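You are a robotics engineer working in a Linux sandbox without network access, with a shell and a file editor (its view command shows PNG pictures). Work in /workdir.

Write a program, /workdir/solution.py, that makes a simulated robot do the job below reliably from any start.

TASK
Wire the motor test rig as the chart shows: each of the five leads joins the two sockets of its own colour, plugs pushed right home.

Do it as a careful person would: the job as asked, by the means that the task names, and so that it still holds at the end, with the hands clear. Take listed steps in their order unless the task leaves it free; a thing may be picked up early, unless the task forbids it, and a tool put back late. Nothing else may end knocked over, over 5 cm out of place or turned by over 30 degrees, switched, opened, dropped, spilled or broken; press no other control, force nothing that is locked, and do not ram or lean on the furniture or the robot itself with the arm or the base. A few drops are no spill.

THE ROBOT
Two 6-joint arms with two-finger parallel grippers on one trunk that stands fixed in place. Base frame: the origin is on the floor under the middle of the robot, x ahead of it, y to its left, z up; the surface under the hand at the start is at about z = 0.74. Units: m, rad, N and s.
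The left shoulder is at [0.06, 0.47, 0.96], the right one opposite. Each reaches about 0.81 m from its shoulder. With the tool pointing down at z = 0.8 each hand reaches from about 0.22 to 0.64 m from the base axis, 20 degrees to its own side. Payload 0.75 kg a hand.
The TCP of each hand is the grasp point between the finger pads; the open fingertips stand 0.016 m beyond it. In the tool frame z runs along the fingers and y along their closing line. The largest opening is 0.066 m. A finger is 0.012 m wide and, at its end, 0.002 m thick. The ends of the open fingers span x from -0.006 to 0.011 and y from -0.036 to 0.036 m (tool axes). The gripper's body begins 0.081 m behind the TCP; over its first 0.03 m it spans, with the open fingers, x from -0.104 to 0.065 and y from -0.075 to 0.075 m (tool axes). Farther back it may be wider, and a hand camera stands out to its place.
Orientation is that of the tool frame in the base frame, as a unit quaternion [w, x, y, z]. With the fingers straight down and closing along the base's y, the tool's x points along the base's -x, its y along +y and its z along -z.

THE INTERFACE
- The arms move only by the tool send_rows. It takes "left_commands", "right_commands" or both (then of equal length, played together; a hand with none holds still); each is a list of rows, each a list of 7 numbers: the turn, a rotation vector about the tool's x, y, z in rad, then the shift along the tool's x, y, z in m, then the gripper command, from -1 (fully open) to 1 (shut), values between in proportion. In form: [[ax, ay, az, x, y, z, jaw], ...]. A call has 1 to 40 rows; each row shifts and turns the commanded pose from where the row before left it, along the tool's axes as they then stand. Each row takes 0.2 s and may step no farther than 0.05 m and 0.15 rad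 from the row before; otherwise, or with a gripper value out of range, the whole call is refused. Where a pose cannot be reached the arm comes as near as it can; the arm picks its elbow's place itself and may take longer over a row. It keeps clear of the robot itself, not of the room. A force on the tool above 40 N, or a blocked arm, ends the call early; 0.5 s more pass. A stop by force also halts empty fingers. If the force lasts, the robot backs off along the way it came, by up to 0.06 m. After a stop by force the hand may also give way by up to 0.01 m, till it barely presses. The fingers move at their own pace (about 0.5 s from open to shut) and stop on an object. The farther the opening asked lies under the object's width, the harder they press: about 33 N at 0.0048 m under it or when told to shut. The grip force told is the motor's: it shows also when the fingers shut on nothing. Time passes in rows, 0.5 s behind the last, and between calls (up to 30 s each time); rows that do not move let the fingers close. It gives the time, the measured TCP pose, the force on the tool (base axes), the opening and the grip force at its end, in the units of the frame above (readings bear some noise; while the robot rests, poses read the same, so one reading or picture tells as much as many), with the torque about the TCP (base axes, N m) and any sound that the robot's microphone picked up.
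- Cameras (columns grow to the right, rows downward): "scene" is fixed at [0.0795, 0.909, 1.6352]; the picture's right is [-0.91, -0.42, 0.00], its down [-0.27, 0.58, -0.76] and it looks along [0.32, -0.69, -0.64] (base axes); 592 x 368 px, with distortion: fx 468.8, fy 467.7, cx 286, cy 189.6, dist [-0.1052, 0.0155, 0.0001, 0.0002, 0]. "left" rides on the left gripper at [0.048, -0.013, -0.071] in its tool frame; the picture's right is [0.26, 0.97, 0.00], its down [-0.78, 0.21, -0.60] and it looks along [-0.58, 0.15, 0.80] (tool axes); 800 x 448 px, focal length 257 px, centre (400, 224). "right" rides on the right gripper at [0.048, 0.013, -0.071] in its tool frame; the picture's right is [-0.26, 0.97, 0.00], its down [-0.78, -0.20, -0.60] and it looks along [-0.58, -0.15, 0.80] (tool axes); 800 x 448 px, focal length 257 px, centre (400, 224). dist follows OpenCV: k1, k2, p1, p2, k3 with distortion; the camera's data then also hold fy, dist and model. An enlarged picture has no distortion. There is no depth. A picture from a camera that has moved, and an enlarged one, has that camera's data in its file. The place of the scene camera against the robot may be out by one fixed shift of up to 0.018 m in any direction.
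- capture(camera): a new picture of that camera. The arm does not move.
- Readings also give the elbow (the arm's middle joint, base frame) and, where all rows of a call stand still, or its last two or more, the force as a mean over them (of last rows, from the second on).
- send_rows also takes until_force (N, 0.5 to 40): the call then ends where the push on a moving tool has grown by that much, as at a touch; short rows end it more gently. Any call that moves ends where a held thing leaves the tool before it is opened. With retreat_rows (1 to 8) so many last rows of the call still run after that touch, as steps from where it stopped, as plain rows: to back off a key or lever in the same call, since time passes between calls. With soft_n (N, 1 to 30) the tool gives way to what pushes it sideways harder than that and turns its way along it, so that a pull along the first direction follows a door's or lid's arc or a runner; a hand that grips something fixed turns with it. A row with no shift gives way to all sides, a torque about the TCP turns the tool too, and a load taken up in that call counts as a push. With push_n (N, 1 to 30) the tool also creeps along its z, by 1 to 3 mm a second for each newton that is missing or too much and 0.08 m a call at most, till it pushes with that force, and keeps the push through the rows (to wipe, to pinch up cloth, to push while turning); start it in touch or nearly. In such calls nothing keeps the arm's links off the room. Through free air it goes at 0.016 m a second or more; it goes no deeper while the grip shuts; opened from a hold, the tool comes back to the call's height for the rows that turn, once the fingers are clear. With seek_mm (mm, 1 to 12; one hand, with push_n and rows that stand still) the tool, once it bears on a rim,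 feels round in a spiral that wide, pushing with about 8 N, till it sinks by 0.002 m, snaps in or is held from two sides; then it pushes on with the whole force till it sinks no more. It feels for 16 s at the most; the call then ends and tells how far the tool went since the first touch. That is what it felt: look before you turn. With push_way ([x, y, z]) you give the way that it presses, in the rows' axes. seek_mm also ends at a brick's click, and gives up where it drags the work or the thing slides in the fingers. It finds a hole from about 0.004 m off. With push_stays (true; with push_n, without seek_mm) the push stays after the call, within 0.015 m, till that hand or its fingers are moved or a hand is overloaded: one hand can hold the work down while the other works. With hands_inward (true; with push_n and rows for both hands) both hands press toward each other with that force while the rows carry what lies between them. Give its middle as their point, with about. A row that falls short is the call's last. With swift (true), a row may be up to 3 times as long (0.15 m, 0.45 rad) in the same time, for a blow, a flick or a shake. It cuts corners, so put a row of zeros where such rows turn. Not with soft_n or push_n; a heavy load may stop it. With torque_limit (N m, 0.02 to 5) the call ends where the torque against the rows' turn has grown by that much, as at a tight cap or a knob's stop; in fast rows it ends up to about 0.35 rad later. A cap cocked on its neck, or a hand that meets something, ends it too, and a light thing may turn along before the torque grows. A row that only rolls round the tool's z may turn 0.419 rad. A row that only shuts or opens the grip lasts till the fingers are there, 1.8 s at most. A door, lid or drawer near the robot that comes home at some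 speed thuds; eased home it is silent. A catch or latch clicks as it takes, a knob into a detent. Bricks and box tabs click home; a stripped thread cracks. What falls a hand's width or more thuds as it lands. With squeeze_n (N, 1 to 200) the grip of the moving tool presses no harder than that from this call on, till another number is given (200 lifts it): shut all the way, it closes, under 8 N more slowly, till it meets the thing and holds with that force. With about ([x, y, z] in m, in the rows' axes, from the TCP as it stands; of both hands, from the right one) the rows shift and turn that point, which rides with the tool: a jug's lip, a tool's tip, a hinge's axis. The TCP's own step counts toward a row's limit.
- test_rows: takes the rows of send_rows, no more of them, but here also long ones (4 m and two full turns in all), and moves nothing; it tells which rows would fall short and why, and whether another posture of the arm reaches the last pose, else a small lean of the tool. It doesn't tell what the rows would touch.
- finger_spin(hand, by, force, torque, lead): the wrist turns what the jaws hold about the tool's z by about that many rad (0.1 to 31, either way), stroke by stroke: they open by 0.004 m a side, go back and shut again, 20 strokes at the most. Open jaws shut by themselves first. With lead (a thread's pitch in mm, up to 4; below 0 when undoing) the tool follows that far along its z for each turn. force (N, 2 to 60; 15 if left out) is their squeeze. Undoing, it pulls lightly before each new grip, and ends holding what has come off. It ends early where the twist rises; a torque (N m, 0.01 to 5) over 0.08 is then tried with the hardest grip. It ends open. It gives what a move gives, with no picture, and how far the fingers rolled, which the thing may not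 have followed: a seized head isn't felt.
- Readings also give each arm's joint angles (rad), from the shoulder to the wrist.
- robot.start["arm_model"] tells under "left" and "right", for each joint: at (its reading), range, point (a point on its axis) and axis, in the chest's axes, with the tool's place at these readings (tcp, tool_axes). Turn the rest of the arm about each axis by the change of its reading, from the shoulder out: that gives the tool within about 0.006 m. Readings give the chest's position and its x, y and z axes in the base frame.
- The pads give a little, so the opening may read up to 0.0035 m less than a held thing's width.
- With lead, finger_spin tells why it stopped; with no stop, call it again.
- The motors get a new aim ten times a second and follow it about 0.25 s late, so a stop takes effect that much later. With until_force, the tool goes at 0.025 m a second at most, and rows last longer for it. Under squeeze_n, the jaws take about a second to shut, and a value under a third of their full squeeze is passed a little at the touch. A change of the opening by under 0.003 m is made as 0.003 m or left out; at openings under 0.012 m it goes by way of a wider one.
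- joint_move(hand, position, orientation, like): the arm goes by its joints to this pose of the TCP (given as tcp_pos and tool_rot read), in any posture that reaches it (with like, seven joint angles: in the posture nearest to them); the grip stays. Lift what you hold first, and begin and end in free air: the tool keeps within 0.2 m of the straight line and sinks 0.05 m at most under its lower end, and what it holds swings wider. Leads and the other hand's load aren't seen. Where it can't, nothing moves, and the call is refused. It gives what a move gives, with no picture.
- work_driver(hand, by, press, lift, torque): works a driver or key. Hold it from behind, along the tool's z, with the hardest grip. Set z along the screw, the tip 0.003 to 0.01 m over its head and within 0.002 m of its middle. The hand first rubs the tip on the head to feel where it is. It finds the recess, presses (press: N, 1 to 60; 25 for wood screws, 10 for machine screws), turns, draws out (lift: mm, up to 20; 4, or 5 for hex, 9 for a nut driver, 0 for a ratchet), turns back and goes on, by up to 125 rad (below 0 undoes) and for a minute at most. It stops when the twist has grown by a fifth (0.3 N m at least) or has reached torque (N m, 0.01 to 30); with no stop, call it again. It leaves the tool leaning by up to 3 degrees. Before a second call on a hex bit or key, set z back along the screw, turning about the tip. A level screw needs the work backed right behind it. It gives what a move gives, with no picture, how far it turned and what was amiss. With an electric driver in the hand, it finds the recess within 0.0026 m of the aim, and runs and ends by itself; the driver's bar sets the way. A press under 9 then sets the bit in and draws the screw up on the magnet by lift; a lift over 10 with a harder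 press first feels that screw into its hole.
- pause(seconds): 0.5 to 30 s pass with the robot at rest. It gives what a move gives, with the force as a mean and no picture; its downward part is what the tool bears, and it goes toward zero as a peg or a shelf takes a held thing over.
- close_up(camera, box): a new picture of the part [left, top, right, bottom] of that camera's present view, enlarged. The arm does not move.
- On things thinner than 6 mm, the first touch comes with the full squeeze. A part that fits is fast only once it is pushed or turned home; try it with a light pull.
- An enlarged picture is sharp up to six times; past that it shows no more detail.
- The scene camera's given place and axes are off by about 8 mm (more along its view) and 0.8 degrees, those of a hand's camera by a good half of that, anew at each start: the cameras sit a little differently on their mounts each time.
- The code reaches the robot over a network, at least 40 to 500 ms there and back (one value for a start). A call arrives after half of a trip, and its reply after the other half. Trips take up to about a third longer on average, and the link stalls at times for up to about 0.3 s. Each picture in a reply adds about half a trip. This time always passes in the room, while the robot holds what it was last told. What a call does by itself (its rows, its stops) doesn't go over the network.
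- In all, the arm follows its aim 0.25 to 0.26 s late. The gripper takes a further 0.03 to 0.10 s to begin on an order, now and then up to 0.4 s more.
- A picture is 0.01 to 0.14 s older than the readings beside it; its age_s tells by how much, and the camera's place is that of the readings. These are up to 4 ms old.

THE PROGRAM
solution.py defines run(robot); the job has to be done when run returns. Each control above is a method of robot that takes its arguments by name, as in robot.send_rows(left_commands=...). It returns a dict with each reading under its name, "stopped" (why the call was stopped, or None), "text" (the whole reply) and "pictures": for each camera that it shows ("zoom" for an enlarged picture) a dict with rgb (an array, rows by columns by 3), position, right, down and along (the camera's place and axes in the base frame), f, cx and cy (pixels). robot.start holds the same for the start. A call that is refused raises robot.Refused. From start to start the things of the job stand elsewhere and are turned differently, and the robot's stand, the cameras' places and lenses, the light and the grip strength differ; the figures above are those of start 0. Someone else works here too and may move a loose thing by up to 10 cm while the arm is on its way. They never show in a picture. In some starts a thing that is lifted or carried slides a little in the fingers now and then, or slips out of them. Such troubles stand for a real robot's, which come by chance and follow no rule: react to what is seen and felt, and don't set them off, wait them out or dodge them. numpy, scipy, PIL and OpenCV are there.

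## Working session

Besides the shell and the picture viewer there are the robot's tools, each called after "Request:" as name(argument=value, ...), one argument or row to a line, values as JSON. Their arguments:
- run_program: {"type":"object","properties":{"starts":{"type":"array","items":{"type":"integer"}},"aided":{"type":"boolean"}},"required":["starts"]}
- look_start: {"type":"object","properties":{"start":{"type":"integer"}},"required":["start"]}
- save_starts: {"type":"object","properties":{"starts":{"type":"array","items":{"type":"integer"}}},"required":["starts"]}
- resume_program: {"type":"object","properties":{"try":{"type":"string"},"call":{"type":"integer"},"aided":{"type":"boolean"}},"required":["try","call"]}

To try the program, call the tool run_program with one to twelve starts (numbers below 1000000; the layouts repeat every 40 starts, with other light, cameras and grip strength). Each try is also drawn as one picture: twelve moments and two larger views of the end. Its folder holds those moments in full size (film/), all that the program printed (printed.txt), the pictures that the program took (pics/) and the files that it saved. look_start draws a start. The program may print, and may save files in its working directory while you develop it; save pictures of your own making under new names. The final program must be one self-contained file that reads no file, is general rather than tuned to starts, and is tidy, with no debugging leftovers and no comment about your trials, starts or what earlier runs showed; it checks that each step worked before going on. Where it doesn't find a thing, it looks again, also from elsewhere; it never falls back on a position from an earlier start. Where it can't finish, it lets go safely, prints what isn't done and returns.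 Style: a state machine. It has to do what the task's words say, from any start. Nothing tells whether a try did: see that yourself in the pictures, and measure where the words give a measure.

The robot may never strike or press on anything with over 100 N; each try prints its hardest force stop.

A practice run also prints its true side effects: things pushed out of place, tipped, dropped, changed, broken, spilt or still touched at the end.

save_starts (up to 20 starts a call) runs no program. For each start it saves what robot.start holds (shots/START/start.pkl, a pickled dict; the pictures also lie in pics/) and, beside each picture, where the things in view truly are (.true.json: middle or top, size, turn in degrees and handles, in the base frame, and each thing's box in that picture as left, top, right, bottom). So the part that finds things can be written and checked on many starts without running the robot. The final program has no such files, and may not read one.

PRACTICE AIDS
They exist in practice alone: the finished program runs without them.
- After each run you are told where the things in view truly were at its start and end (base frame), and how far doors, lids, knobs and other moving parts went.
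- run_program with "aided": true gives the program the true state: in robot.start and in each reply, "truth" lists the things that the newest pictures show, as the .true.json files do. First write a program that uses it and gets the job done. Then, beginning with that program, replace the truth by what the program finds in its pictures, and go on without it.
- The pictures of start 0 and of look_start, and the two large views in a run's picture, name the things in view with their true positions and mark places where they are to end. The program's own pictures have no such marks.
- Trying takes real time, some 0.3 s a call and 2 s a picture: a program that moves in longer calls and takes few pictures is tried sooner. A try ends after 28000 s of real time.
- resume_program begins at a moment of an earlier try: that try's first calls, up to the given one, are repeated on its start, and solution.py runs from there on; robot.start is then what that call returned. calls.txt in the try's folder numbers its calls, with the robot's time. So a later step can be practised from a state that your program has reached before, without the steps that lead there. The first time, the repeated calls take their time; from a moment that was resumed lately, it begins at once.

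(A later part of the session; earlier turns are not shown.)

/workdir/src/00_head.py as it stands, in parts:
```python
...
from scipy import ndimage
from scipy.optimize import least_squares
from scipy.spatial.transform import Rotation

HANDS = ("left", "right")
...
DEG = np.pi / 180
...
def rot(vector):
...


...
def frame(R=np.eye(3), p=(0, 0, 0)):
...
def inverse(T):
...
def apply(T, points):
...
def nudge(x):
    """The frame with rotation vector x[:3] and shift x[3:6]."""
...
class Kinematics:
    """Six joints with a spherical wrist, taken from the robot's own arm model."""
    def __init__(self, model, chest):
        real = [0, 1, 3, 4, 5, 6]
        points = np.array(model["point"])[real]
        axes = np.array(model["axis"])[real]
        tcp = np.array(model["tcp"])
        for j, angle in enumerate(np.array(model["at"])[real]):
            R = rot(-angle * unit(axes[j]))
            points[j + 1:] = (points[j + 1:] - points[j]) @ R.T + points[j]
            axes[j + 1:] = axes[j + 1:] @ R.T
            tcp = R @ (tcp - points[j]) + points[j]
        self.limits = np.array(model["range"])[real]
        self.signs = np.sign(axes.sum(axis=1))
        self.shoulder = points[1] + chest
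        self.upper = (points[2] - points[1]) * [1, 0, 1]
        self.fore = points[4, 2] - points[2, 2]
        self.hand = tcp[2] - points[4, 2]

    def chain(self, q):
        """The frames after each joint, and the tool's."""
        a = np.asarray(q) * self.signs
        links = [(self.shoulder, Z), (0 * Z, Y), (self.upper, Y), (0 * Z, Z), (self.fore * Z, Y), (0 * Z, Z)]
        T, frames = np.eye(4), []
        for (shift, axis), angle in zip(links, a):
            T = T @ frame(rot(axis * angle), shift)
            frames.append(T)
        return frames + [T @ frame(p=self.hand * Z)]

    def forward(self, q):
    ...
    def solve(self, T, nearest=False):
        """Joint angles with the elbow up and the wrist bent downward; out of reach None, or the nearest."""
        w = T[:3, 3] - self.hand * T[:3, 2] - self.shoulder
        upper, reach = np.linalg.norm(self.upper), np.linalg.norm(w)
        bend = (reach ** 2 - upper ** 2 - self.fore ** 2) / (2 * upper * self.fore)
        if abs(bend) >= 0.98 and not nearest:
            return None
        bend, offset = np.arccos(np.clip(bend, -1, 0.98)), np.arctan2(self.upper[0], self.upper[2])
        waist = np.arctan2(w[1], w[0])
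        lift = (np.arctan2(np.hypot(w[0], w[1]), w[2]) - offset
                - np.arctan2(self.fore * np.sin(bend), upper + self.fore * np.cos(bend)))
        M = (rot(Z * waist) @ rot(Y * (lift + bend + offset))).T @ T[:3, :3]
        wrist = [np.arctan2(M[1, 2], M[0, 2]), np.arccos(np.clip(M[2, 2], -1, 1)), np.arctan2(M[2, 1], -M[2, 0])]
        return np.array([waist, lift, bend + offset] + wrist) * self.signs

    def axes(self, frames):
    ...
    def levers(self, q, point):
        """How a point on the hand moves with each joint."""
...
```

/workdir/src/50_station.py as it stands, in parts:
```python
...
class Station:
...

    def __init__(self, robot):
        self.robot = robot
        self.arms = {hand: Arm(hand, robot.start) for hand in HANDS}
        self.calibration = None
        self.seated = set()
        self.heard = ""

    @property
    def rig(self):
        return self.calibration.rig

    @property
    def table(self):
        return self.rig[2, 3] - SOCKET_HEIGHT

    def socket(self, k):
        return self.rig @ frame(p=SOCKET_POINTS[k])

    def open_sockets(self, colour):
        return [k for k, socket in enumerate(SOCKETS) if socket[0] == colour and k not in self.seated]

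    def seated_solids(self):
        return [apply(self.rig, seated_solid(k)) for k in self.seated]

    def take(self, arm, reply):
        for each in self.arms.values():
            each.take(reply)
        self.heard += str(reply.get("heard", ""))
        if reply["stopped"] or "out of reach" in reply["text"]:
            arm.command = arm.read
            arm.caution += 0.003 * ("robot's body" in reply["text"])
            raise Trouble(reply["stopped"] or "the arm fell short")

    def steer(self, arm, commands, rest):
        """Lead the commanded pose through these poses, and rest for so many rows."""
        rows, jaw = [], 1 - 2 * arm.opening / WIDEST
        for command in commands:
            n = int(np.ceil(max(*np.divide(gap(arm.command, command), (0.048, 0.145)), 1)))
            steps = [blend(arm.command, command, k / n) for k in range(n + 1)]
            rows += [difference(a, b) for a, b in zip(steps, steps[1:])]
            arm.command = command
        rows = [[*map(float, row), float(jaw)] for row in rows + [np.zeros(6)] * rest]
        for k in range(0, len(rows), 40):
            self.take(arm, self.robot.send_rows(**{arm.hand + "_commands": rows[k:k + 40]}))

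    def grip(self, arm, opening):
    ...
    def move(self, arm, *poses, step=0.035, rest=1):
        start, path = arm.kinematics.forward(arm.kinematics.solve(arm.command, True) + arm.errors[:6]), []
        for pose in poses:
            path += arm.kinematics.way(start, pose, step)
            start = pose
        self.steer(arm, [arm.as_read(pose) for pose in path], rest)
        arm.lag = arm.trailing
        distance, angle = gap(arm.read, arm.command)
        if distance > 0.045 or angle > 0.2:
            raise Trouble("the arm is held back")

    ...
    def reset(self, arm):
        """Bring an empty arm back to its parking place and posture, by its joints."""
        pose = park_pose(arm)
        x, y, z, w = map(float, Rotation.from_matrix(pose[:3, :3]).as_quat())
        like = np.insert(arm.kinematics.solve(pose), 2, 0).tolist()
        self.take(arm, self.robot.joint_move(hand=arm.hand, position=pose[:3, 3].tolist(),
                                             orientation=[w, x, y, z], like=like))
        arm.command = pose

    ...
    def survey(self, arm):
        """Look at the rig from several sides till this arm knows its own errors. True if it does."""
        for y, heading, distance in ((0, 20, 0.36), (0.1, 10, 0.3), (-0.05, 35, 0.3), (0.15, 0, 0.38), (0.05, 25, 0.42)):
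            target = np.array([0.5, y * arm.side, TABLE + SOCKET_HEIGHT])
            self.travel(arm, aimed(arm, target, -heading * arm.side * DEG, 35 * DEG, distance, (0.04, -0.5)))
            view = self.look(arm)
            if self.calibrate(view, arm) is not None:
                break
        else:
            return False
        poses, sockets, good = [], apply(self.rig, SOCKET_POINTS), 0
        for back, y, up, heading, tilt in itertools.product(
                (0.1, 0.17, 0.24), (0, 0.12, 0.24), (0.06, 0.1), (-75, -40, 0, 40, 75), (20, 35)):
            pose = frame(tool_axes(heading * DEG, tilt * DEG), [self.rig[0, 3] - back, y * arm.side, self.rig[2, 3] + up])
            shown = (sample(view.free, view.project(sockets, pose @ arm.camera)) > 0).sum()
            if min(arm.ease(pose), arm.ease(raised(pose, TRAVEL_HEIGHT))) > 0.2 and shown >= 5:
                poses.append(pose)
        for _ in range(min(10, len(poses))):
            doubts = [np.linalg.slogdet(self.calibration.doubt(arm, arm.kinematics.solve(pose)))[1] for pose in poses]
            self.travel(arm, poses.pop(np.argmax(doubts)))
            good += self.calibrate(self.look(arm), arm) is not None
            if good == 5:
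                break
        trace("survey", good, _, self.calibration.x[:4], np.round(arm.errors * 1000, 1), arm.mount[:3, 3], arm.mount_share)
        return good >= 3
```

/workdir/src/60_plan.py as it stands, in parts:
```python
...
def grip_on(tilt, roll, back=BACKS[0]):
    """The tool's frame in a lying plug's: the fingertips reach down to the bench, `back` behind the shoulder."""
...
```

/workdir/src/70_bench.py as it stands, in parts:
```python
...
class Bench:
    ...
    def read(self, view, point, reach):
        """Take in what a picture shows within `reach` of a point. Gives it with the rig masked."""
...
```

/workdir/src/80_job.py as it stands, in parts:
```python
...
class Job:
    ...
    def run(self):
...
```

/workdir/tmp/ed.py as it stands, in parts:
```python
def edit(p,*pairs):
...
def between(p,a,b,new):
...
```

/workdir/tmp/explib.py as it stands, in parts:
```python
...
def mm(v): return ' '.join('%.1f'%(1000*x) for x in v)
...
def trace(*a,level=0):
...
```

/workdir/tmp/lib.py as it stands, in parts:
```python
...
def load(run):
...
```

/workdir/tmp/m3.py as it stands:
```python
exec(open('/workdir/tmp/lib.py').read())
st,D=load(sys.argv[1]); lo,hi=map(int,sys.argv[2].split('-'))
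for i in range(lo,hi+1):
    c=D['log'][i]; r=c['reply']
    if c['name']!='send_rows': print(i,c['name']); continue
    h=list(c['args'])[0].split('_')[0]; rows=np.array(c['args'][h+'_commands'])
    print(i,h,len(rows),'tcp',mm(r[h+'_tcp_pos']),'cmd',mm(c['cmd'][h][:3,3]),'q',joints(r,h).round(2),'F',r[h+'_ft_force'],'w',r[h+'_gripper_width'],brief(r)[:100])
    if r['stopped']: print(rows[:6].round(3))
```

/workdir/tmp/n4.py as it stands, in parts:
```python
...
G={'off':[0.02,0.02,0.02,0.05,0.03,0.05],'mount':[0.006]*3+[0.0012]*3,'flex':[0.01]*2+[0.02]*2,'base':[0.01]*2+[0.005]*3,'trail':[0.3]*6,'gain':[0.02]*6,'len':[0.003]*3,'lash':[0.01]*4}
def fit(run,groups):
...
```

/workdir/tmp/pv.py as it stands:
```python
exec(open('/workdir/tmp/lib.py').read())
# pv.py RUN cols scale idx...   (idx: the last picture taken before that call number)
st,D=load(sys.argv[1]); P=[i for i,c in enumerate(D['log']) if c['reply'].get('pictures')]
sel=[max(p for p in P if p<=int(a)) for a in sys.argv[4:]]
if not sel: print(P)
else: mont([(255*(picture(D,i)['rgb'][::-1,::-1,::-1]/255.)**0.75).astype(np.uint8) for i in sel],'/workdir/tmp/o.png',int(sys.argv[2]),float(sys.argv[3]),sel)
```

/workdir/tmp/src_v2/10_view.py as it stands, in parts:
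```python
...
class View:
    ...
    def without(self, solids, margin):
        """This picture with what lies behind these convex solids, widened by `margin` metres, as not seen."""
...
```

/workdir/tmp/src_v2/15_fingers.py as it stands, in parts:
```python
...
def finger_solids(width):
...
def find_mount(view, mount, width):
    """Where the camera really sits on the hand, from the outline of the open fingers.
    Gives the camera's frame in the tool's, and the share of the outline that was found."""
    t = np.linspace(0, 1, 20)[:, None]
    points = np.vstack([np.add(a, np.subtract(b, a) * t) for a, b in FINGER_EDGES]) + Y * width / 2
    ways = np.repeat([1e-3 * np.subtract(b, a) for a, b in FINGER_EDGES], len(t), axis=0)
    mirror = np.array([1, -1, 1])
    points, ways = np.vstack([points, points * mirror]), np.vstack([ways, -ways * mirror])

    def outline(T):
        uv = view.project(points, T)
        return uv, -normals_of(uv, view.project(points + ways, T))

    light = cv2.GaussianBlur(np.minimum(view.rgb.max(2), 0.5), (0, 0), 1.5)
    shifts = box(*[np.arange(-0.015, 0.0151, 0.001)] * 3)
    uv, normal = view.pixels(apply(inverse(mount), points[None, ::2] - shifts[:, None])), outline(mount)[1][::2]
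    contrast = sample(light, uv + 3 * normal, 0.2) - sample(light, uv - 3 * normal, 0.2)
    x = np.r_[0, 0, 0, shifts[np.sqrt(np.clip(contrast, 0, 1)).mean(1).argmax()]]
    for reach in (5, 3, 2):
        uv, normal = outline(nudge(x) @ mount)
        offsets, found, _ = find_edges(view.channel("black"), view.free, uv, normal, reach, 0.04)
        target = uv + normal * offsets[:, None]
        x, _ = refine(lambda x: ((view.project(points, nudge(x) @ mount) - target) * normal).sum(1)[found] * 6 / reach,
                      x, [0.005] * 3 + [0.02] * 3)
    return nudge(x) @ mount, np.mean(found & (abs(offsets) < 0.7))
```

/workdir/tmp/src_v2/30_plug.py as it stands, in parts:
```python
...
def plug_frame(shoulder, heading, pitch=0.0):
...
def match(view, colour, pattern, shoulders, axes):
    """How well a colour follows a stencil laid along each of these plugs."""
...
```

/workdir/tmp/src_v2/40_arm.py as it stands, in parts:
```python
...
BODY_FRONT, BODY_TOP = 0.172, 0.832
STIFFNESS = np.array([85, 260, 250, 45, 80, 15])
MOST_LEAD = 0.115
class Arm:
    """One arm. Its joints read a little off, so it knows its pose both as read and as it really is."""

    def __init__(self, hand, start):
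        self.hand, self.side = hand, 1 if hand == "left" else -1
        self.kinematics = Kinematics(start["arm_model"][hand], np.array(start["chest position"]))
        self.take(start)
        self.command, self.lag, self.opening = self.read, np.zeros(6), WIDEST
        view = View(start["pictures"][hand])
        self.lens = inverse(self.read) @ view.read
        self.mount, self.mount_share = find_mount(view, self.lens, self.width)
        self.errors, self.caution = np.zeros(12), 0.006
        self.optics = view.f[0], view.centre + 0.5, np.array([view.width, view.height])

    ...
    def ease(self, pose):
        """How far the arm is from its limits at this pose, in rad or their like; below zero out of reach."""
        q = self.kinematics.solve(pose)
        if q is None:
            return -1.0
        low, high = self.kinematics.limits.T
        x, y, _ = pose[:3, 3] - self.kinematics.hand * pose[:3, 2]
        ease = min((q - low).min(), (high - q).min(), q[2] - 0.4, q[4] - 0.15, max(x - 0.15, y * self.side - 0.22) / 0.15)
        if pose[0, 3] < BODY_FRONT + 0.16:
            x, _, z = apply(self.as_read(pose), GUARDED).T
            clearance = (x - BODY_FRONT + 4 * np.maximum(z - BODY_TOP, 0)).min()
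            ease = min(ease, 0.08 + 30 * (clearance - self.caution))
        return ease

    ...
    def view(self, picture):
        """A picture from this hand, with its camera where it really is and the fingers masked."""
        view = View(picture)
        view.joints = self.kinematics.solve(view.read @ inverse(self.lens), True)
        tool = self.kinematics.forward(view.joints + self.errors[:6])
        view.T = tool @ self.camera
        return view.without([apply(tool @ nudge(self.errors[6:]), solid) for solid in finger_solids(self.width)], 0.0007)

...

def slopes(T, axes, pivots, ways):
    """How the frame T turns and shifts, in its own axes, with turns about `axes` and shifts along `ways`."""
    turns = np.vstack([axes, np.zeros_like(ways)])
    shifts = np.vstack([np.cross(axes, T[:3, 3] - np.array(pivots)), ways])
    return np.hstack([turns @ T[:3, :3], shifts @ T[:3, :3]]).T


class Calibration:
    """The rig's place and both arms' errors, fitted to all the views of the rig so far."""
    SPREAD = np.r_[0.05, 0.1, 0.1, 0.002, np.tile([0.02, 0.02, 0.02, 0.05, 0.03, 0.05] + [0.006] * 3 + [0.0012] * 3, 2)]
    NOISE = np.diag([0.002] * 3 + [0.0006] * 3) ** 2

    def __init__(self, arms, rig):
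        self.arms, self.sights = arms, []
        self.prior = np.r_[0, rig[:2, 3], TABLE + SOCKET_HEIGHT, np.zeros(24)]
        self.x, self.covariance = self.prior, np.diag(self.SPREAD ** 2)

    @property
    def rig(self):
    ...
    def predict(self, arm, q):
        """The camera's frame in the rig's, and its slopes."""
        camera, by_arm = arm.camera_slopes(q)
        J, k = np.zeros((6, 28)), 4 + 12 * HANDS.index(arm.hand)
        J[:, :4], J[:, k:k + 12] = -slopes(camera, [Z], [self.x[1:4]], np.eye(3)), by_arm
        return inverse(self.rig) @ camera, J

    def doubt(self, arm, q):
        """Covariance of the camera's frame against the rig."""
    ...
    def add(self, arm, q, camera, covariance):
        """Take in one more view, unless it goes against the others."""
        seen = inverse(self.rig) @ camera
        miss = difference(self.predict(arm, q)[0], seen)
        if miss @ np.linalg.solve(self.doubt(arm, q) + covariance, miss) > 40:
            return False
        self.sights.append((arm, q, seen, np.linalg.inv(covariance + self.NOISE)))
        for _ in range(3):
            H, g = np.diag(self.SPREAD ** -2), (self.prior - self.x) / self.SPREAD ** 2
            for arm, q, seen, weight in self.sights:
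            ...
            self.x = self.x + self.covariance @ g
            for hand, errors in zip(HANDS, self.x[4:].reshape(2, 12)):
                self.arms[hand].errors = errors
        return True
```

```bash
cd /workdir && cat > tmp/n5.py <<'E'
exec(open('/workdir/tmp/n4.py').read())
def job2(run):
    G['base']=[0.015]*2+[0.005]*3
    x,c,e=fit(run,['off','mount','base']); s=run[4:]+' %.1f z%.1f '%(c,1000*(x[3]-.778))
    for h in (0,1): s+=' | '+mm(x[4+17*h+6:4+17*h+12])+' : '+mm(x[4+17*h+12:4+17*h+17])
    G['base']=[0.015]*2+[1e-5]*3; s+=' tiltonly %.0f'%(fit(run,['off','mount','base'])[2]-e)
    G['base']=[0.015]*2+[0.005]*3; s+=' +len %.0f'%(fit(run,['off','mount','base','len'])[2]-e)
    G['flex']=[0.002]*2+[0.01]*2; s+=' +flex %.0f'%(fit(run,['off','mount','base','flex'])[2]-e)
    return s
with mp.Pool(2) as P:
    for l in P.imap(job2,sorted(R)): print(l,flush=True)
E
time OMP_NUM_THREADS=1 python3 tmp/n5.py; python3 - <<'E'
import pickle,glob
for r in ('018_start20','017_start28','018_start19','018_start17'):
    s=pickle.load(open(f'/workdir/runs/{r}/log.pkl','rb'))['start']; print(r,s['chest position'],s['chest axes'])
E
```

```text
start1 2.2 z0.7  | 3.7 -1.1 0.4 -1.0 0.2 1.1 : -7.4 -12.1 1.0 1.7 -2.5 | -0.3 -1.9 1.0 -0.6 0.1 1.3 : 0.4 7.8 -1.0 -1.7 -1.6 tiltonly 5 +len 4 +flex 12
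start11 3.0 z1.0  | -0.4 -2.7 0.0 -0.9 0.5 1.1 : -12.3 -17.4 2.4 3.2 -3.5 | 1.2 -4.7 -0.7 -0.5 0.7 0.9 : 4.1 -12.0 -2.4 -3.2 -2.7 tiltonly 42 +len 2 +flex 14
start12 2.4 z1.5  | 0.6 0.6 -0.6 -0.3 0.3 0.2 : -4.0 -8.2 1.1 -1.7 -3.7 | 1.5 -0.1 -1.2 -0.9 -0.4 0.7 : 0.2 -2.9 -1.1 1.7 -5.7 tiltonly 8 +len 12 +flex 13
start2 2.5 z0.8  | 0.7 -3.9 0.7 -0.3 0.4 1.3 : 1.1 -8.0 -0.1 -1.7 -2.3 | -1.2 1.7 0.6 -0.6 0.4 1.1 : -1.3 -14.5 0.1 1.7 -2.7 tiltonly 5 +len 5 +flex 12
start27 3.3 z1.3  | -1.3 2.3 -0.2 -0.8 0.4 1.0 : 3.2 -14.6 -1.9 -1.1 -4.3 | -1.2 -1.5 0.5 -1.0 0.2 0.4 : 8.2 -17.4 1.9 1.1 -3.6 tiltonly 1 +len 11 +flex 14
start28 2.6 z0.7  | 0.6 -2.6 -0.5 -0.6 0.6 0.7 : -1.0 -20.6 0.5 -2.2 -0.5 | -1.0 -1.6 -0.1 -0.6 -0.6 1.0 : -2.9 -21.6 -0.5 2.2 -3.6 tiltonly 16 +len 11 +flex 15
start3 2.4 z1.0  | 1.7 -3.4 -0.2 -0.8 1.0 0.3 : -7.7 -1.5 1.8 0.5 -3.2 | -0.6 -0.1 -0.4 -0.5 0.2 0.7 : 3.6 -13.7 -1.8 -0.5 -2.8 tiltonly -4 +len 11 +flex 13
start7 2.5 z0.3  | -0.4 0.6 -0.2 -0.7 0.5 1.5 : -5.7 0.4 0.6 0.7 -0.9 | 0.4 -2.9 0.5 -0.8 -0.5 1.6 : -0.3 -5.0 -0.6 -0.7 -1.1 tiltonly -6 +len -1 +flex 10
start0 1.9 z0.7  | -1.3 1.7 -0.5 -0.9 0.7 1.1 : -7.0 -6.4 1.0 1.1 -1.1 | 0.4 2.7 -0.3 -0.7 0.1 0.7 : 3.6 -4.9 -1.0 -1.1 -3.3 tiltonly -1 +len 13 +flex 12
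start10 2.1 z0.4  | 1.6 -1.8 0.5 -0.4 0.5 1.2 : -2.1 -7.1 1.6 -3.0 -1.4 | 1.1 -0.2 -0.2 -0.7 0.4 1.3 : -6.2 -5.4 -1.6 3.0 -1.0 tiltonly 37 +len 4 +flex 12
start14 2.6 z0.9  | 2.4 0.8 -0.8 -0.7 0.8 0.8 : -1.4 -2.2 0.3 -0.8 -3.5 | -0.2 -1.4 -0.7 -0.5 -0.2 0.6 : 1.4 -21.6 -0.3 0.8 -2.0 tiltonly -3 +len 9 +flex 15
start15 2.6 z1.2  | 0.4 1.5 -1.0 -1.4 0.5 1.2 : -4.5 -7.1 -0.5 0.2 -3.3 | -1.3 4.1 -0.2 -0.6 -0.0 0.8 : 2.7 -8.0 0.5 -0.2 -4.0 tiltonly -4 +len 11 +flex 15
start16 1.3 z0.9  | 0.6 1.2 0.4 -1.1 -0.2 1.1 : -2.1 -10.6 -1.4 -0.4 -1.3 | 1.3 -0.7 -1.0 -0.8 0.0 0.9 : 2.7 -17.7 1.4 0.3 -4.1 tiltonly -4 +len 11 +flex 15
start17 2.2 z0.3  | -0.1 -1.3 -0.4 -0.8 -0.2 1.1 : -3.2 -1.7 -0.1 -0.0 -0.3 | 0.9 -5.2 0.5 -0.4 0.6 1.1 : -0.8 -1.7 0.1 0.0 -1.3 tiltonly -8 +len 6 +flex 13
start18 3.5 z0.9  | 3.6 -1.2 0.7 -0.7 0.8 0.4 : -8.8 -14.7 -0.3 0.4 -4.6 | -0.7 1.4 0.0 -1.1 -0.0 0.5 : 0.9 -10.1 0.3 -0.4 -1.1 tiltonly -2 +len -12 +flex 9
start19 2.1 z1.0  | 0.1 -2.5 0.5 -1.1 0.6 0.5 : -11.4 -9.1 2.4 1.8 -2.0 | 1.6 -3.5 0.4 -0.3 -0.1 0.4 : 0.3 -21.9 -2.4 -1.8 -4.4 tiltonly 13 +len 10 +flex 15
start20 4.0 z2.1  | 0.2 1.8 -1.0 -1.3 0.2 -0.3 : -12.2 -11.6 0.1 2.1 -8.0 | -0.8 1.2 -0.6 -1.0 -1.0 0.3 : 9.5 -9.2 -0.1 -2.1 -5.0 tiltonly 25 +len 13 +flex 11
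start21 1.9 z0.8  | -0.7 2.0 -0.5 -1.1 0.5 1.0 : -7.0 -13.3 1.2 0.0 -3.2 | -1.2 0.3 -0.1 -1.0 0.3 1.3 : -0.4 1.6 -1.2 -0.0 -1.9 tiltonly -6 +len 6 +flex 14
start8 2.0 z0.7  | -0.9 0.3 0.1 -1.1 0.5 0.9 : -4.9 -8.9 0.5 -1.7 -2.6 | -0.2 0.8 0.3 -0.9 0.1 1.4 : -1.0 0.9 -0.5 1.8 -1.6 tiltonly 4 +len 3 +flex 13
start9 2.2 z0.6  | 3.5 2.7 -0.1 -0.2 0.2 1.7 : -1.0 -4.9 -0.1 -0.1 -0.9 | -1.1 0.3 -0.9 -0.6 0.3 0.9 : -1.2 -10.6 0.1 0.1 -2.8 tiltonly -6 +len 4 +flex 15
018_start20 [0.0002, 0.0001, 0.9599] [[1.0, 0.0004, 0.0], [-0.0004, 1.0, 0.0], [0.0, 0.0, 1.0]]
017_start28 [0.0001, -0.0001, 0.9599] [[1.0, 0.0, 0.0], [0.0, 1.0, 0.0], [0.0, 0.0, 1.0]]
018_start19 [-0.0001, -0.0, 0.96] [[1.0, 0.0004, 0.0], [-0.0004, 1.0, 0.0], [0.0, 0.0, 1.0]]
018_start17 [-0.0001, 0.0001, 0.96] [[1.0, 0.0, 0.0], [0.0, 1.0, 0.0], [0.0, 0.0, 1.0]]
real	0m21.595s
user	0m40.383s
sys	0m0.055s
```

```bash
cd /workdir && grep -v "saw " runs/018_start18/trace.txt | grep -v '^\.' | awk '$1>=400 && $1<=460 || $1>=760' | cut -c1-150 | grep -v sight | head -40; python3 tmp/pv.py 018_start18 3 0.6 399 412 414 454 522 637 693 760 810
```

```text
400 take blue 263.1 -215.4 -154 -> 9 right 17 8  [0. 0. 0. 0.]
408   grip 19 [0. 0. 0. 0.] off -0.0 0.3 -0.2 w 0.0097
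416   line held -0.8 0.1 0.9 pitch -1 0.8 roll 0 tip -23.7 8.8 1.5
422   line held -0.6 -0.1 0.5 pitch -0 0.82 roll 0 tip -22.3 9.5 2.3
428   line held 0.1 0.2 -0.3 pitch 0 0.82 roll 0 tip -22.3 9.6 0.9
434   line held -0.1 0.3 0.2 pitch -0 0.82 roll 0 tip -21.8 9.7 1.7
440   line held -0.4 -0.4 0.1 pitch -0 0.82 roll 0 tip -22.1 9.5 1.6
446   line held -0.1 -0.3 0.0 pitch -0 0.82 roll 0 tip -22.0 9.3 2.2
447 lay 348.5 -189.2 -46
456 take blue 345.3 -198.9 -46 -> 9 right 22 0  [0.   0.   0.   0.03]
760   fetch cost 500.0 least 1000.0 0
760 take blue 341.2 -131.8 -53 -> 9 right 17 0  [0. 0. 0. 0.]
769   grip 23 [0. 0. 0. 0.] off 0.5 1.3 0.8 w 0.0103
776   line held 0.1 -0.1 2.2 pitch -1 0.88 roll 0 tip -18.9 0.9 2.6
783   in -4.3 0.6 -0.0 |-0.7 1.5 -0.3 |0.6 0.9 -0.3 |0.8 0.6 -0.2 |4.5 0.3 -0.4
790   push 7.1/13 8.9/18 10.4/27 11.5/25 12.0/33 y16.3/27 snap 16.1 0.6 0.2
794 socket 0.72 0.93 3.0 1.0
798 socket 1.0 0.82 -2.0 -0.7
801 socket 0.97 0.76 -2.0 -1.4
804 socket 0.96 0.82 -1.0 0.2
807 socket 0.99 0.9 0.0 0.3
811 socket 0.94 0.96 1.0 2.2
814 socket 1.0 0.92 -1.0 0.5
817 socket 1.0 0.89 -1.0 0.7
820 socket 1.0 0.8 -2.0 -1.0
823 socket 0.94 0.79 -2.0 -1.0
826 socket 0.75 0.92 2.0 0.4
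827 END [0, 1, 2, 3, 4, 5, 6, 7, 8, 9] picks 18 troubles 0
```

View /workdir/tmp/o.png

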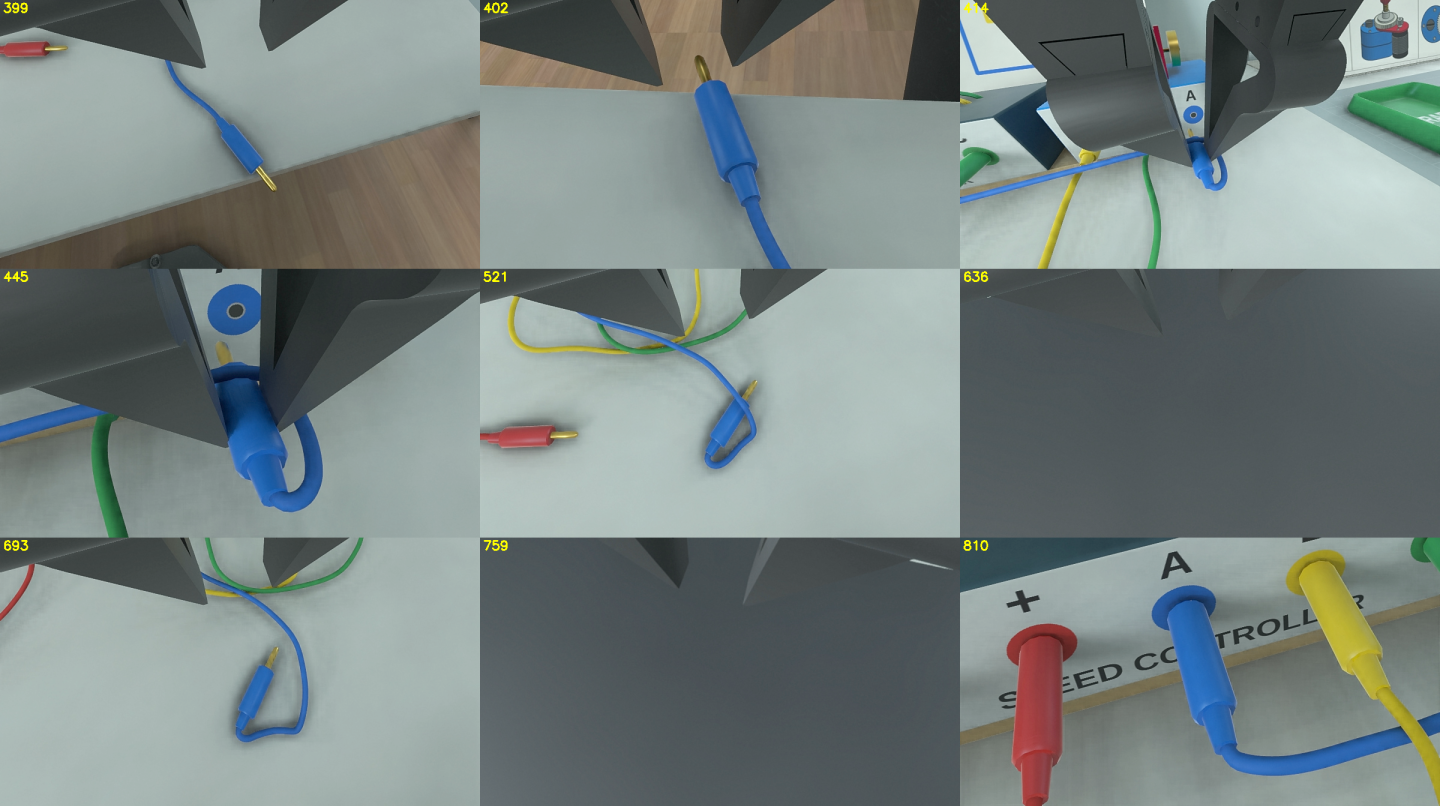

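View /workdir/runs/018_start18/film.png

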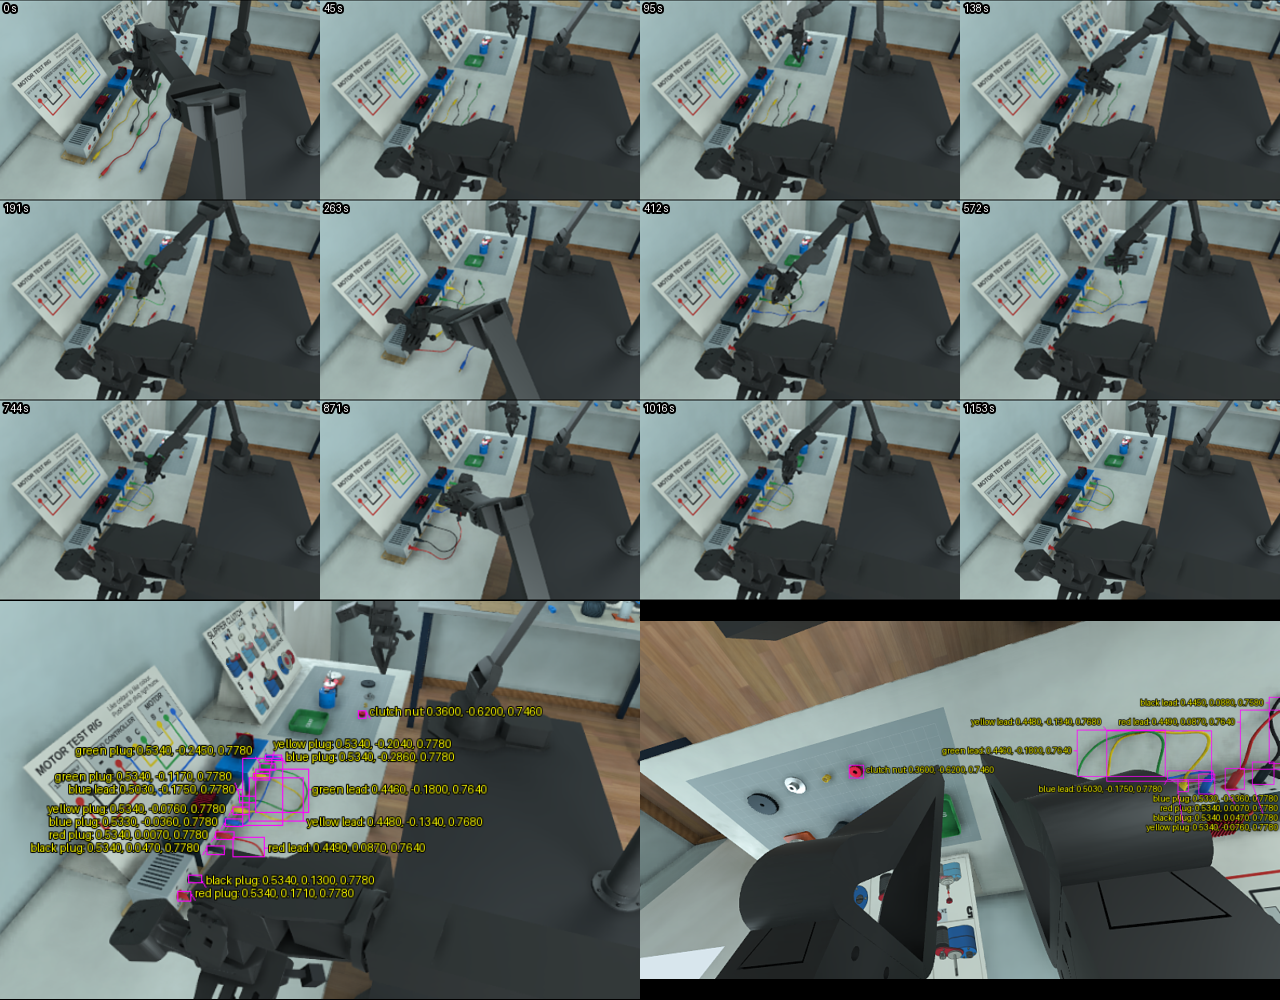

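```bash
cd /workdir && cat > tmp/n6.py <<'E'
exec(open('/workdir/tmp/lib.py').read())
import re
st,D=load('018_start18'); print(st.arms['left'].kinematics.limits, st.arms['left'].kinematics.signs)
n=0
for d in sorted(glob.glob('/workdir/runs/01[678]_*')):
    for l in open(d+'/trace.txt'):
        m=re.match(r'(\d+) take (\w+) (\S+) (\S+) (\S+) -> (\d) (\w+) (\S+) (\S+) (relay)?',l)
        if m:
            n+=1
            x,y,h=float(m[3])/1000,float(m[4])/1000,float(m[5]); a=st.arms[m[7]]
            q=a.kinematics.solve(plug_frame([x,y,.7455],h*DEG)@grip_on(float(m[8])*DEG,0),True)
            w=np.degrees(np.arctan2(y-0.47*a.side,x-0.06)); un=(h-w+180)%360-180+w
            if abs(un)>115: print(d[14:],m[0],'unwrapped %.0f'%un,'q6 %.2f'%q[5])
print(n)
E
python3 tmp/n6.py
```

```text
[[-3.0543  3.0543]
 [-1.8151  1.2217]
 [ 0.0349  3.1067]
 [-3.0543  3.0543]
 [-1.8326  2.1991]
 [-3.0543  3.0543]] [-1.  1.  1. -1.  1. -1.]
016_start13 370 take blue 263.3 -22.0 116 -> 4 right 27 0  unwrapped 116 q6 -1.67
016_start27 101 take green 360.5 -326.9 -131 -> 8 right 12 0  unwrapped -131 q6 2.86
016_start4 390 take blue 291.4 160.3 -128 -> 9 left 22 0 relay unwrapped -128 q6 -2.05
017_start12 312 take blue 287.6 -128.0 -121 -> 9 right 17 -16  unwrapped -121 q6 3.11
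017_start27 252 take blue 295.3 -263.9 123 -> 9 right 22 0  unwrapped 123 q6 -2.29
017_start27 433 take blue 208.7 -97.7 125 -> 4 right 17 24  unwrapped 125 q6 -1.62
017_start3 331 take yellow 351.9 126.5 118 -> 5 left 22 8  unwrapped 118 q6 2.98
017_start3 424 take green 383.3 75.4 -143 -> 8 left 12 0 relay unwrapped -143 q6 -1.84
017_start7 260 take blue 296.5 -121.8 120 -> 4 right 22 0  unwrapped 120 q6 -1.85
018_start16 275 take green 399.9 -209.6 -160 -> 8 right 22 8  unwrapped 200 q6 -2.93
018_start18 400 take blue 263.1 -215.4 -154 -> 9 right 17 8  unwrapped 206 q6 -2.87
018_start19 563 take blue 261.8 -16.9 127 -> 4 right 27 0  unwrapped 127 q6 -1.77
018_start20 901 take green 330.0 153.1 160 -> 8 left 32 -8  unwrapped -200 q6 -2.81
018_start21 246 take blue 337.9 -49.8 136 -> 4 right 27 0  unwrapped 136 q6 -1.94
018_start9 414 take blue 296.2 -135.1 149 -> 4 right 22 0  unwrapped 149 q6 -2.19
018_start9 504 take red 281.4 31.4 145 -> 0 left 17 0  unwrapped -215 q6 -2.75
338
```

```bash
cd /workdir && grep -E "socket|STOP" runs/018_start20/trace.txt | tail -11 | tr '\n' ';'; echo; grep -v "saw " runs/018_start20/trace.txt | awk '{n=$1; sub(/^\./,"",n)} n>=505 && n<=520' | cut -c1-150; python3 tmp/m3.py 018_start20 512-517;  python3 tmp/pv.py 018_start20 3 0.6 204 1065 1068 1071 1074 1077
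```

```text
1048 socket 1.0 0.92 -1.0 0.8;1052 socket 1.0 0.81 -2.0 -0.6;1055 socket 0.85 0.8 -2.0 -0.9;1058 socket 0.87 0.79 -2.0 -0.9;1061 socket 1.0 0.8 -2.0 -0.9;1064 socket 1.0 0.79 -2.0 -1.3;1067 socket 1.0 0.96 0.0 0.5;1070 socket 1.0 0.9 0.0 1.8;1074 socket 1.0 0.86 -1.0 0.6;1077 socket 1.0 0.89 -1.0 0.7;1080 socket 1.0 0.82 -2.0 -0.6;
.52 SCAN
.505 CHOOSE
.505 TAKE
505 take green 340.1 13.5 -106 -> 8 left 27 0  [0.29 0.25 0.29 0.25]
514   grip 19 [0.26 0.25 0.28 0.22] off -1.9 2.0 -0.6 w 0.0099
.514 LIFT
.515 CARRY
.516 RECOVER
512 left 2 tcp 334.5 18.8 753.4 cmd 338.4 10.1 759.4 q [ 0.89  0.77  1.53  0.61  0.67 -1.5 ] F [-3.7, 6.0, 5.1] w 0.0176 
513 left 4 tcp 335.5 18.2 753.2 cmd 338.4 10.1 759.4 q [ 0.89  0.77  1.53  0.61  0.66 -1.5 ] F [-3.8, 6.2, 4.8] w 0.0099 
514 left 5 tcp 330.6 23.8 802.3 cmd 336.6 16.8 822.6 q [ 0.89  0.66  1.53  0.52  0.79 -1.38] F [2.8, -4.0, -4.7] w 0.0099 
515 left 24 tcp 430.4 -56.8 800.1 cmd 406.2 -92.6 824.0 q [ 1.01  0.87  1.23 -0.43  0.45  1.43] F [-5.4, 22.2, 4.8] w 0.0099 
516 left 4 tcp 432.7 -47.7 779.3 cmd 430.1 -56.7 786.6 q [ 1.    0.89  1.25 -0.46  0.42  1.46] F [-0.3, 2.7, 2.6] w 0.0099 
517 left 2 tcp 432.4 -47.3 767.2 cmd 427.1 -65.5 780.9 q [ 1.    0.92  1.24 -0.46  0.41  1.46] F [-5.9, 15.0, 5.1] w 0.0099 
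```

View /workdir/tmp/o.png

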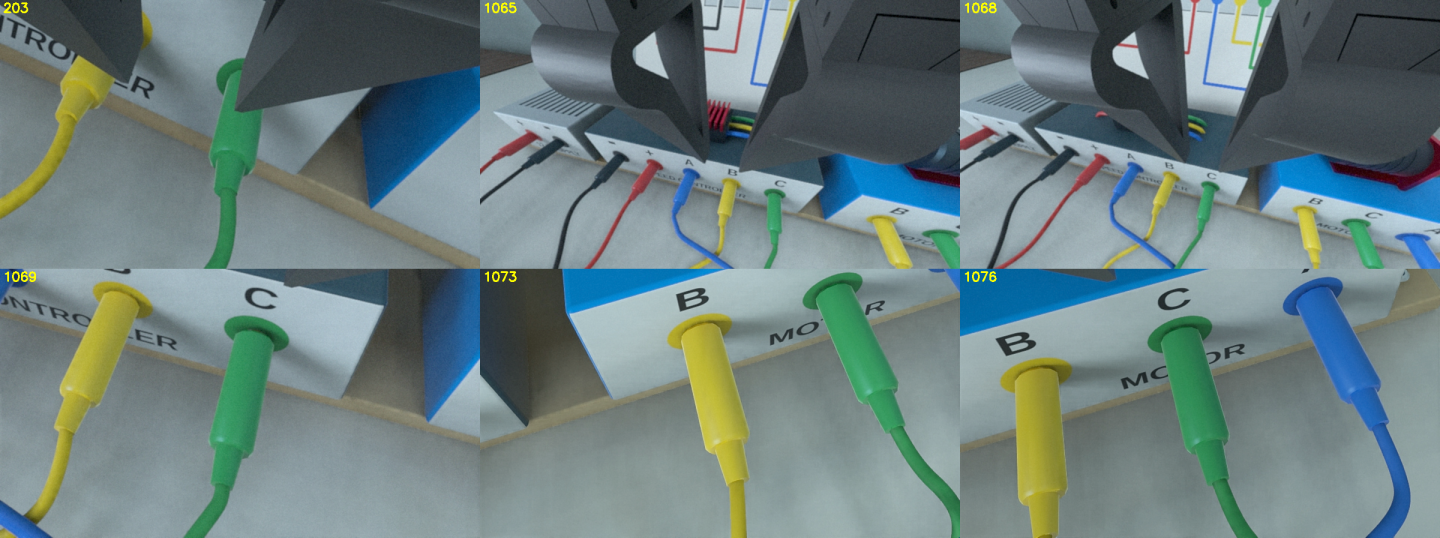

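```bash
cd /workdir && cp -r src tmp/src_v3 && cat > tmp/e1.py <<'E'
exec(open('/workdir/tmp/ed.py').read())
edit('00_head.py',
('''        self.shoulder = points[1] + chest
        self.upper = (points[2] - points[1]) * [1, 0, 1]
        self.fore = points[4, 2] - points[2, 2]
        self.hand = tcp[2] - points[4, 2]
''','''        self.upper = (points[2] - points[1]) * [1, 0, 1]
        self.fore = points[4, 2] - points[2, 2]
        self.zeros, self.tool, self.base = np.zeros(6), frame(p=(tcp[2] - points[4, 2]) * Z), frame(p=points[1] + chest)

    def altered(self, errors):
        """The same arm with its joints' zeros, its tool and its base off by six errors each."""
        other = copy.copy(self)
        other.zeros, other.tool, other.base = errors[:6], self.tool @ nudge(errors[6:12]), self.base @ nudge(errors[12:])
        return other
'''),
('''        a = np.asarray(q) * self.signs
        links = [(self.shoulder, Z), (0 * Z, Y), (self.upper, Y), (0 * Z, Z), (self.fore * Z, Y), (0 * Z, Z)]
        T, frames = np.eye(4), []
        for (shift, axis), angle in zip(links, a):
            T = T @ frame(rot(axis * angle), shift)
            frames.append(T)
        return frames + [T @ frame(p=self.hand * Z)]
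''','''        links = [(0 * Z, Z), (0 * Z, Y), (self.upper, Y), (0 * Z, Z), (self.fore * Z, Y), (0 * Z, Z)]
        T, frames = self.base, []
        for (shift, axis), angle in zip(links, (q + self.zeros) * self.signs):
            T = T @ frame(rot(axis * angle), shift)
            frames.append(T)
        return frames + [T @ self.tool]
'''),
('''        w = T[:3, 3] - self.hand * T[:3, 2] - self.shoulder
''','''        T = inverse(self.base) @ T @ inverse(self.tool)
        w = T[:3, 3]
'''),
('''[waist, lift, bend + offset] + wrist) * self.signs''','''[waist, lift, bend + offset] + wrist) * self.signs - self.zeros'''))
edit('40_arm.py',
('''    """One arm. Its joints read a little off, so it knows its pose both as read and as it really is."""''',
 '''    """One arm. It reads a little off, so it has two kinematics: `told` for readings and commands, and `real`."""'''),
('''        self.kinematics = Kinematics(''','''        self.real = self.told = Kinematics('''),
('''        self.mount, self.mount_share = find_mount(view, self.lens, self.width)
        self.errors, self.caution = np.zeros(12), 0.006
''','''        self.camera, self.caution = find_mount(view, self.lens, self.width), 0.006
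'''))
between('40_arm.py','''    @property
    def camera(self):''','''        if pose[0, 3] < BODY_FRONT''','''    @property
    def pose(self):
        return self.as_real(self.read)

    @property
    def trailing(self):
        """How far the joints now lie behind their command, through friction and sag."""
        return self.told.solve(self.command, True) - self.told.solve(self.read, True)

    def as_real(self, read):
        return self.real.forward(self.told.solve(read, True))

    def as_read(self, pose):
        return self.told.forward(self.real.solve(pose, True))

    def leading(self, pose, force=0 * X, at=0 * X):
        """The command that brings the soft joints to a pose, bearing with `force` at the point `at`."""
        q = self.real.solve(pose, True)
        give = self.real.levers(q, at) @ force / STIFFNESS
        give *= min(1.0, MOST_LEAD / max(abs(self.lag + give).max(), 1e-6))
        return self.told.forward(q + self.lag + give)

    def ease(self, pose):
        """How far the arm is from its limits at this pose, in rad or their like; below zero out of reach."""
        q = self.real.solve(pose)
        if q is None:
            return -1.0
        low, high = self.told.limits.T
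        x, y, _ = apply(pose, -self.told.tool[:3, 3])
        ease = min((q - low).min(), (high - q).min(), q[2] - 0.4, q[4] - 0.15, max(x - 0.15, y * self.side - 0.22) / 0.15)
''')
between('40_arm.py','''        view.joints = self.kinematics''','''def slopes''','''        view.joints = self.told.solve(view.read @ inverse(self.lens), True)
        tool = self.real.forward(view.joints)
        view.T = tool @ self.camera
        return view.without([apply(tool, solid) for solid in finger_solids(self.width)], 0.0007)

    def camera_slopes(self, q):
        """The camera's frame at these joint readings, and how each of the errors turns and shifts it."""
        *frames, tool = self.real.chain(q)
        camera = tool @ self.camera
        parts = [slopes(camera, self.real.axes(frames), [F[:3, 3] for F in frames], np.zeros((0, 3)))]
        return camera, np.hstack(parts + [slopes(camera, F[:3, :3].T, F[:3, 3], F[:3, :3].T) for F in (tool, self.real.base)])


''')
edit('40_arm.py',
('''    SPREAD = np.r_[0.05, 0.1, 0.1, 0.002, np.tile([0.02, 0.02, 0.02, 0.05, 0.03, 0.05] + [0.006] * 3 + [0.0012] * 3, 2)]
''','''    ARM_SPREAD = np.r_[20, 20, 20, 50, 30, 50, 4, 4, 4, 1.2, 0.8, 1.2, 7, 12, 1, 2.5, 2.5, 4] / 1000
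    SPREAD = np.r_[0.05, 0.1, 0.1, 0.001, ARM_SPREAD, ARM_SPREAD]
'''),
('np.zeros(24)','np.zeros(36)'),
('''np.zeros((6, 28)), 4 + 12 * HANDS.index(arm.hand)''','''np.zeros((6, 40)), 4 + 18 * HANDS.index(arm.hand)'''),
('J[:, k:k + 12]','J[:, k:k + 18]'),
('''self.x[4:].reshape(2, 12)):
                self.arms[hand].errors = errors''','''self.x[4:].reshape(2, 18)):
                self.arms[hand].real = self.arms[hand].told.altered(errors)'''))
edit('15_fingers.py',
('''    """Where the camera really sits on the hand, from the outline of the open fingers.
    Gives the camera's frame in the tool's, and the share of the outline that was found."""''','''    """Where the camera really sits on the hand, from the outline of the open fingers: its frame in the tool's."""'''),
('''    return nudge(x) @ mount, np.mean(found & (abs(offsets) < 0.7))''','''    return nudge(x) @ mount'''))
edit('50_station.py',
('''        start, path = arm.kinematics.forward(arm.kinematics.solve(arm.command, True) + arm.errors[:6]), []''','''        start, path = arm.as_real(arm.command), []'''),
('arm.kinematics.way','arm.real.way'),
('np.insert(arm.kinematics.solve(pose), 2, 0)','np.insert(arm.told.solve(pose), 2, 0)'),
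('self.calibration.doubt(arm, arm.kinematics.solve(pose))','self.calibration.doubt(arm, arm.real.solve(pose))'),
('''self.calibration.x[:4], np.round(arm.errors * 1000, 1), arm.mount[:3, 3], arm.mount_share)''','''self.calibration.x[:4], mm(self.calibration.x[4 + 18 * HANDS.index(arm.hand):][:18]))'''))
edit('00_head.py',('from scipy.optimize import least_squares\n',''))
E
cat tmp/ed.py; python3 tmp/e1.py; grep -n "kinematics\|\.errors\|\.mount\|\.joints" src/*.py
```

```text
def edit(p,*pairs):
    p='/workdir/src/'+p; s=open(p).read()
    for a,b in pairs:
        assert s.count(a)==1,(p,a,s.count(a))
        s=s.replace(a,b)
    open(p,'w').write(s)
def between(p,a,b,new):
    p='/workdir/src/'+p; s=open(p).read(); i=s.index(a); j=s.index(b,i) if b else len(s)
    open(p,'w').write(s[:i]+new+s[j:])
src/40_arm.py:14:    """One arm. It reads a little off, so it has two kinematics: `told` for readings and commands, and `real`."""
src/40_arm.py:79:        view.joints = self.told.solve(view.read @ inverse(self.lens), True)
src/40_arm.py:80:        tool = self.real.forward(view.joints)
src/50_station.py:121:        doubt = np.diag(self.calibration.doubt(arm, view.joints))
src/50_station.py:129:        if covariance is not None and self.calibration.add(arm, view.joints, view.T, covariance):
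```

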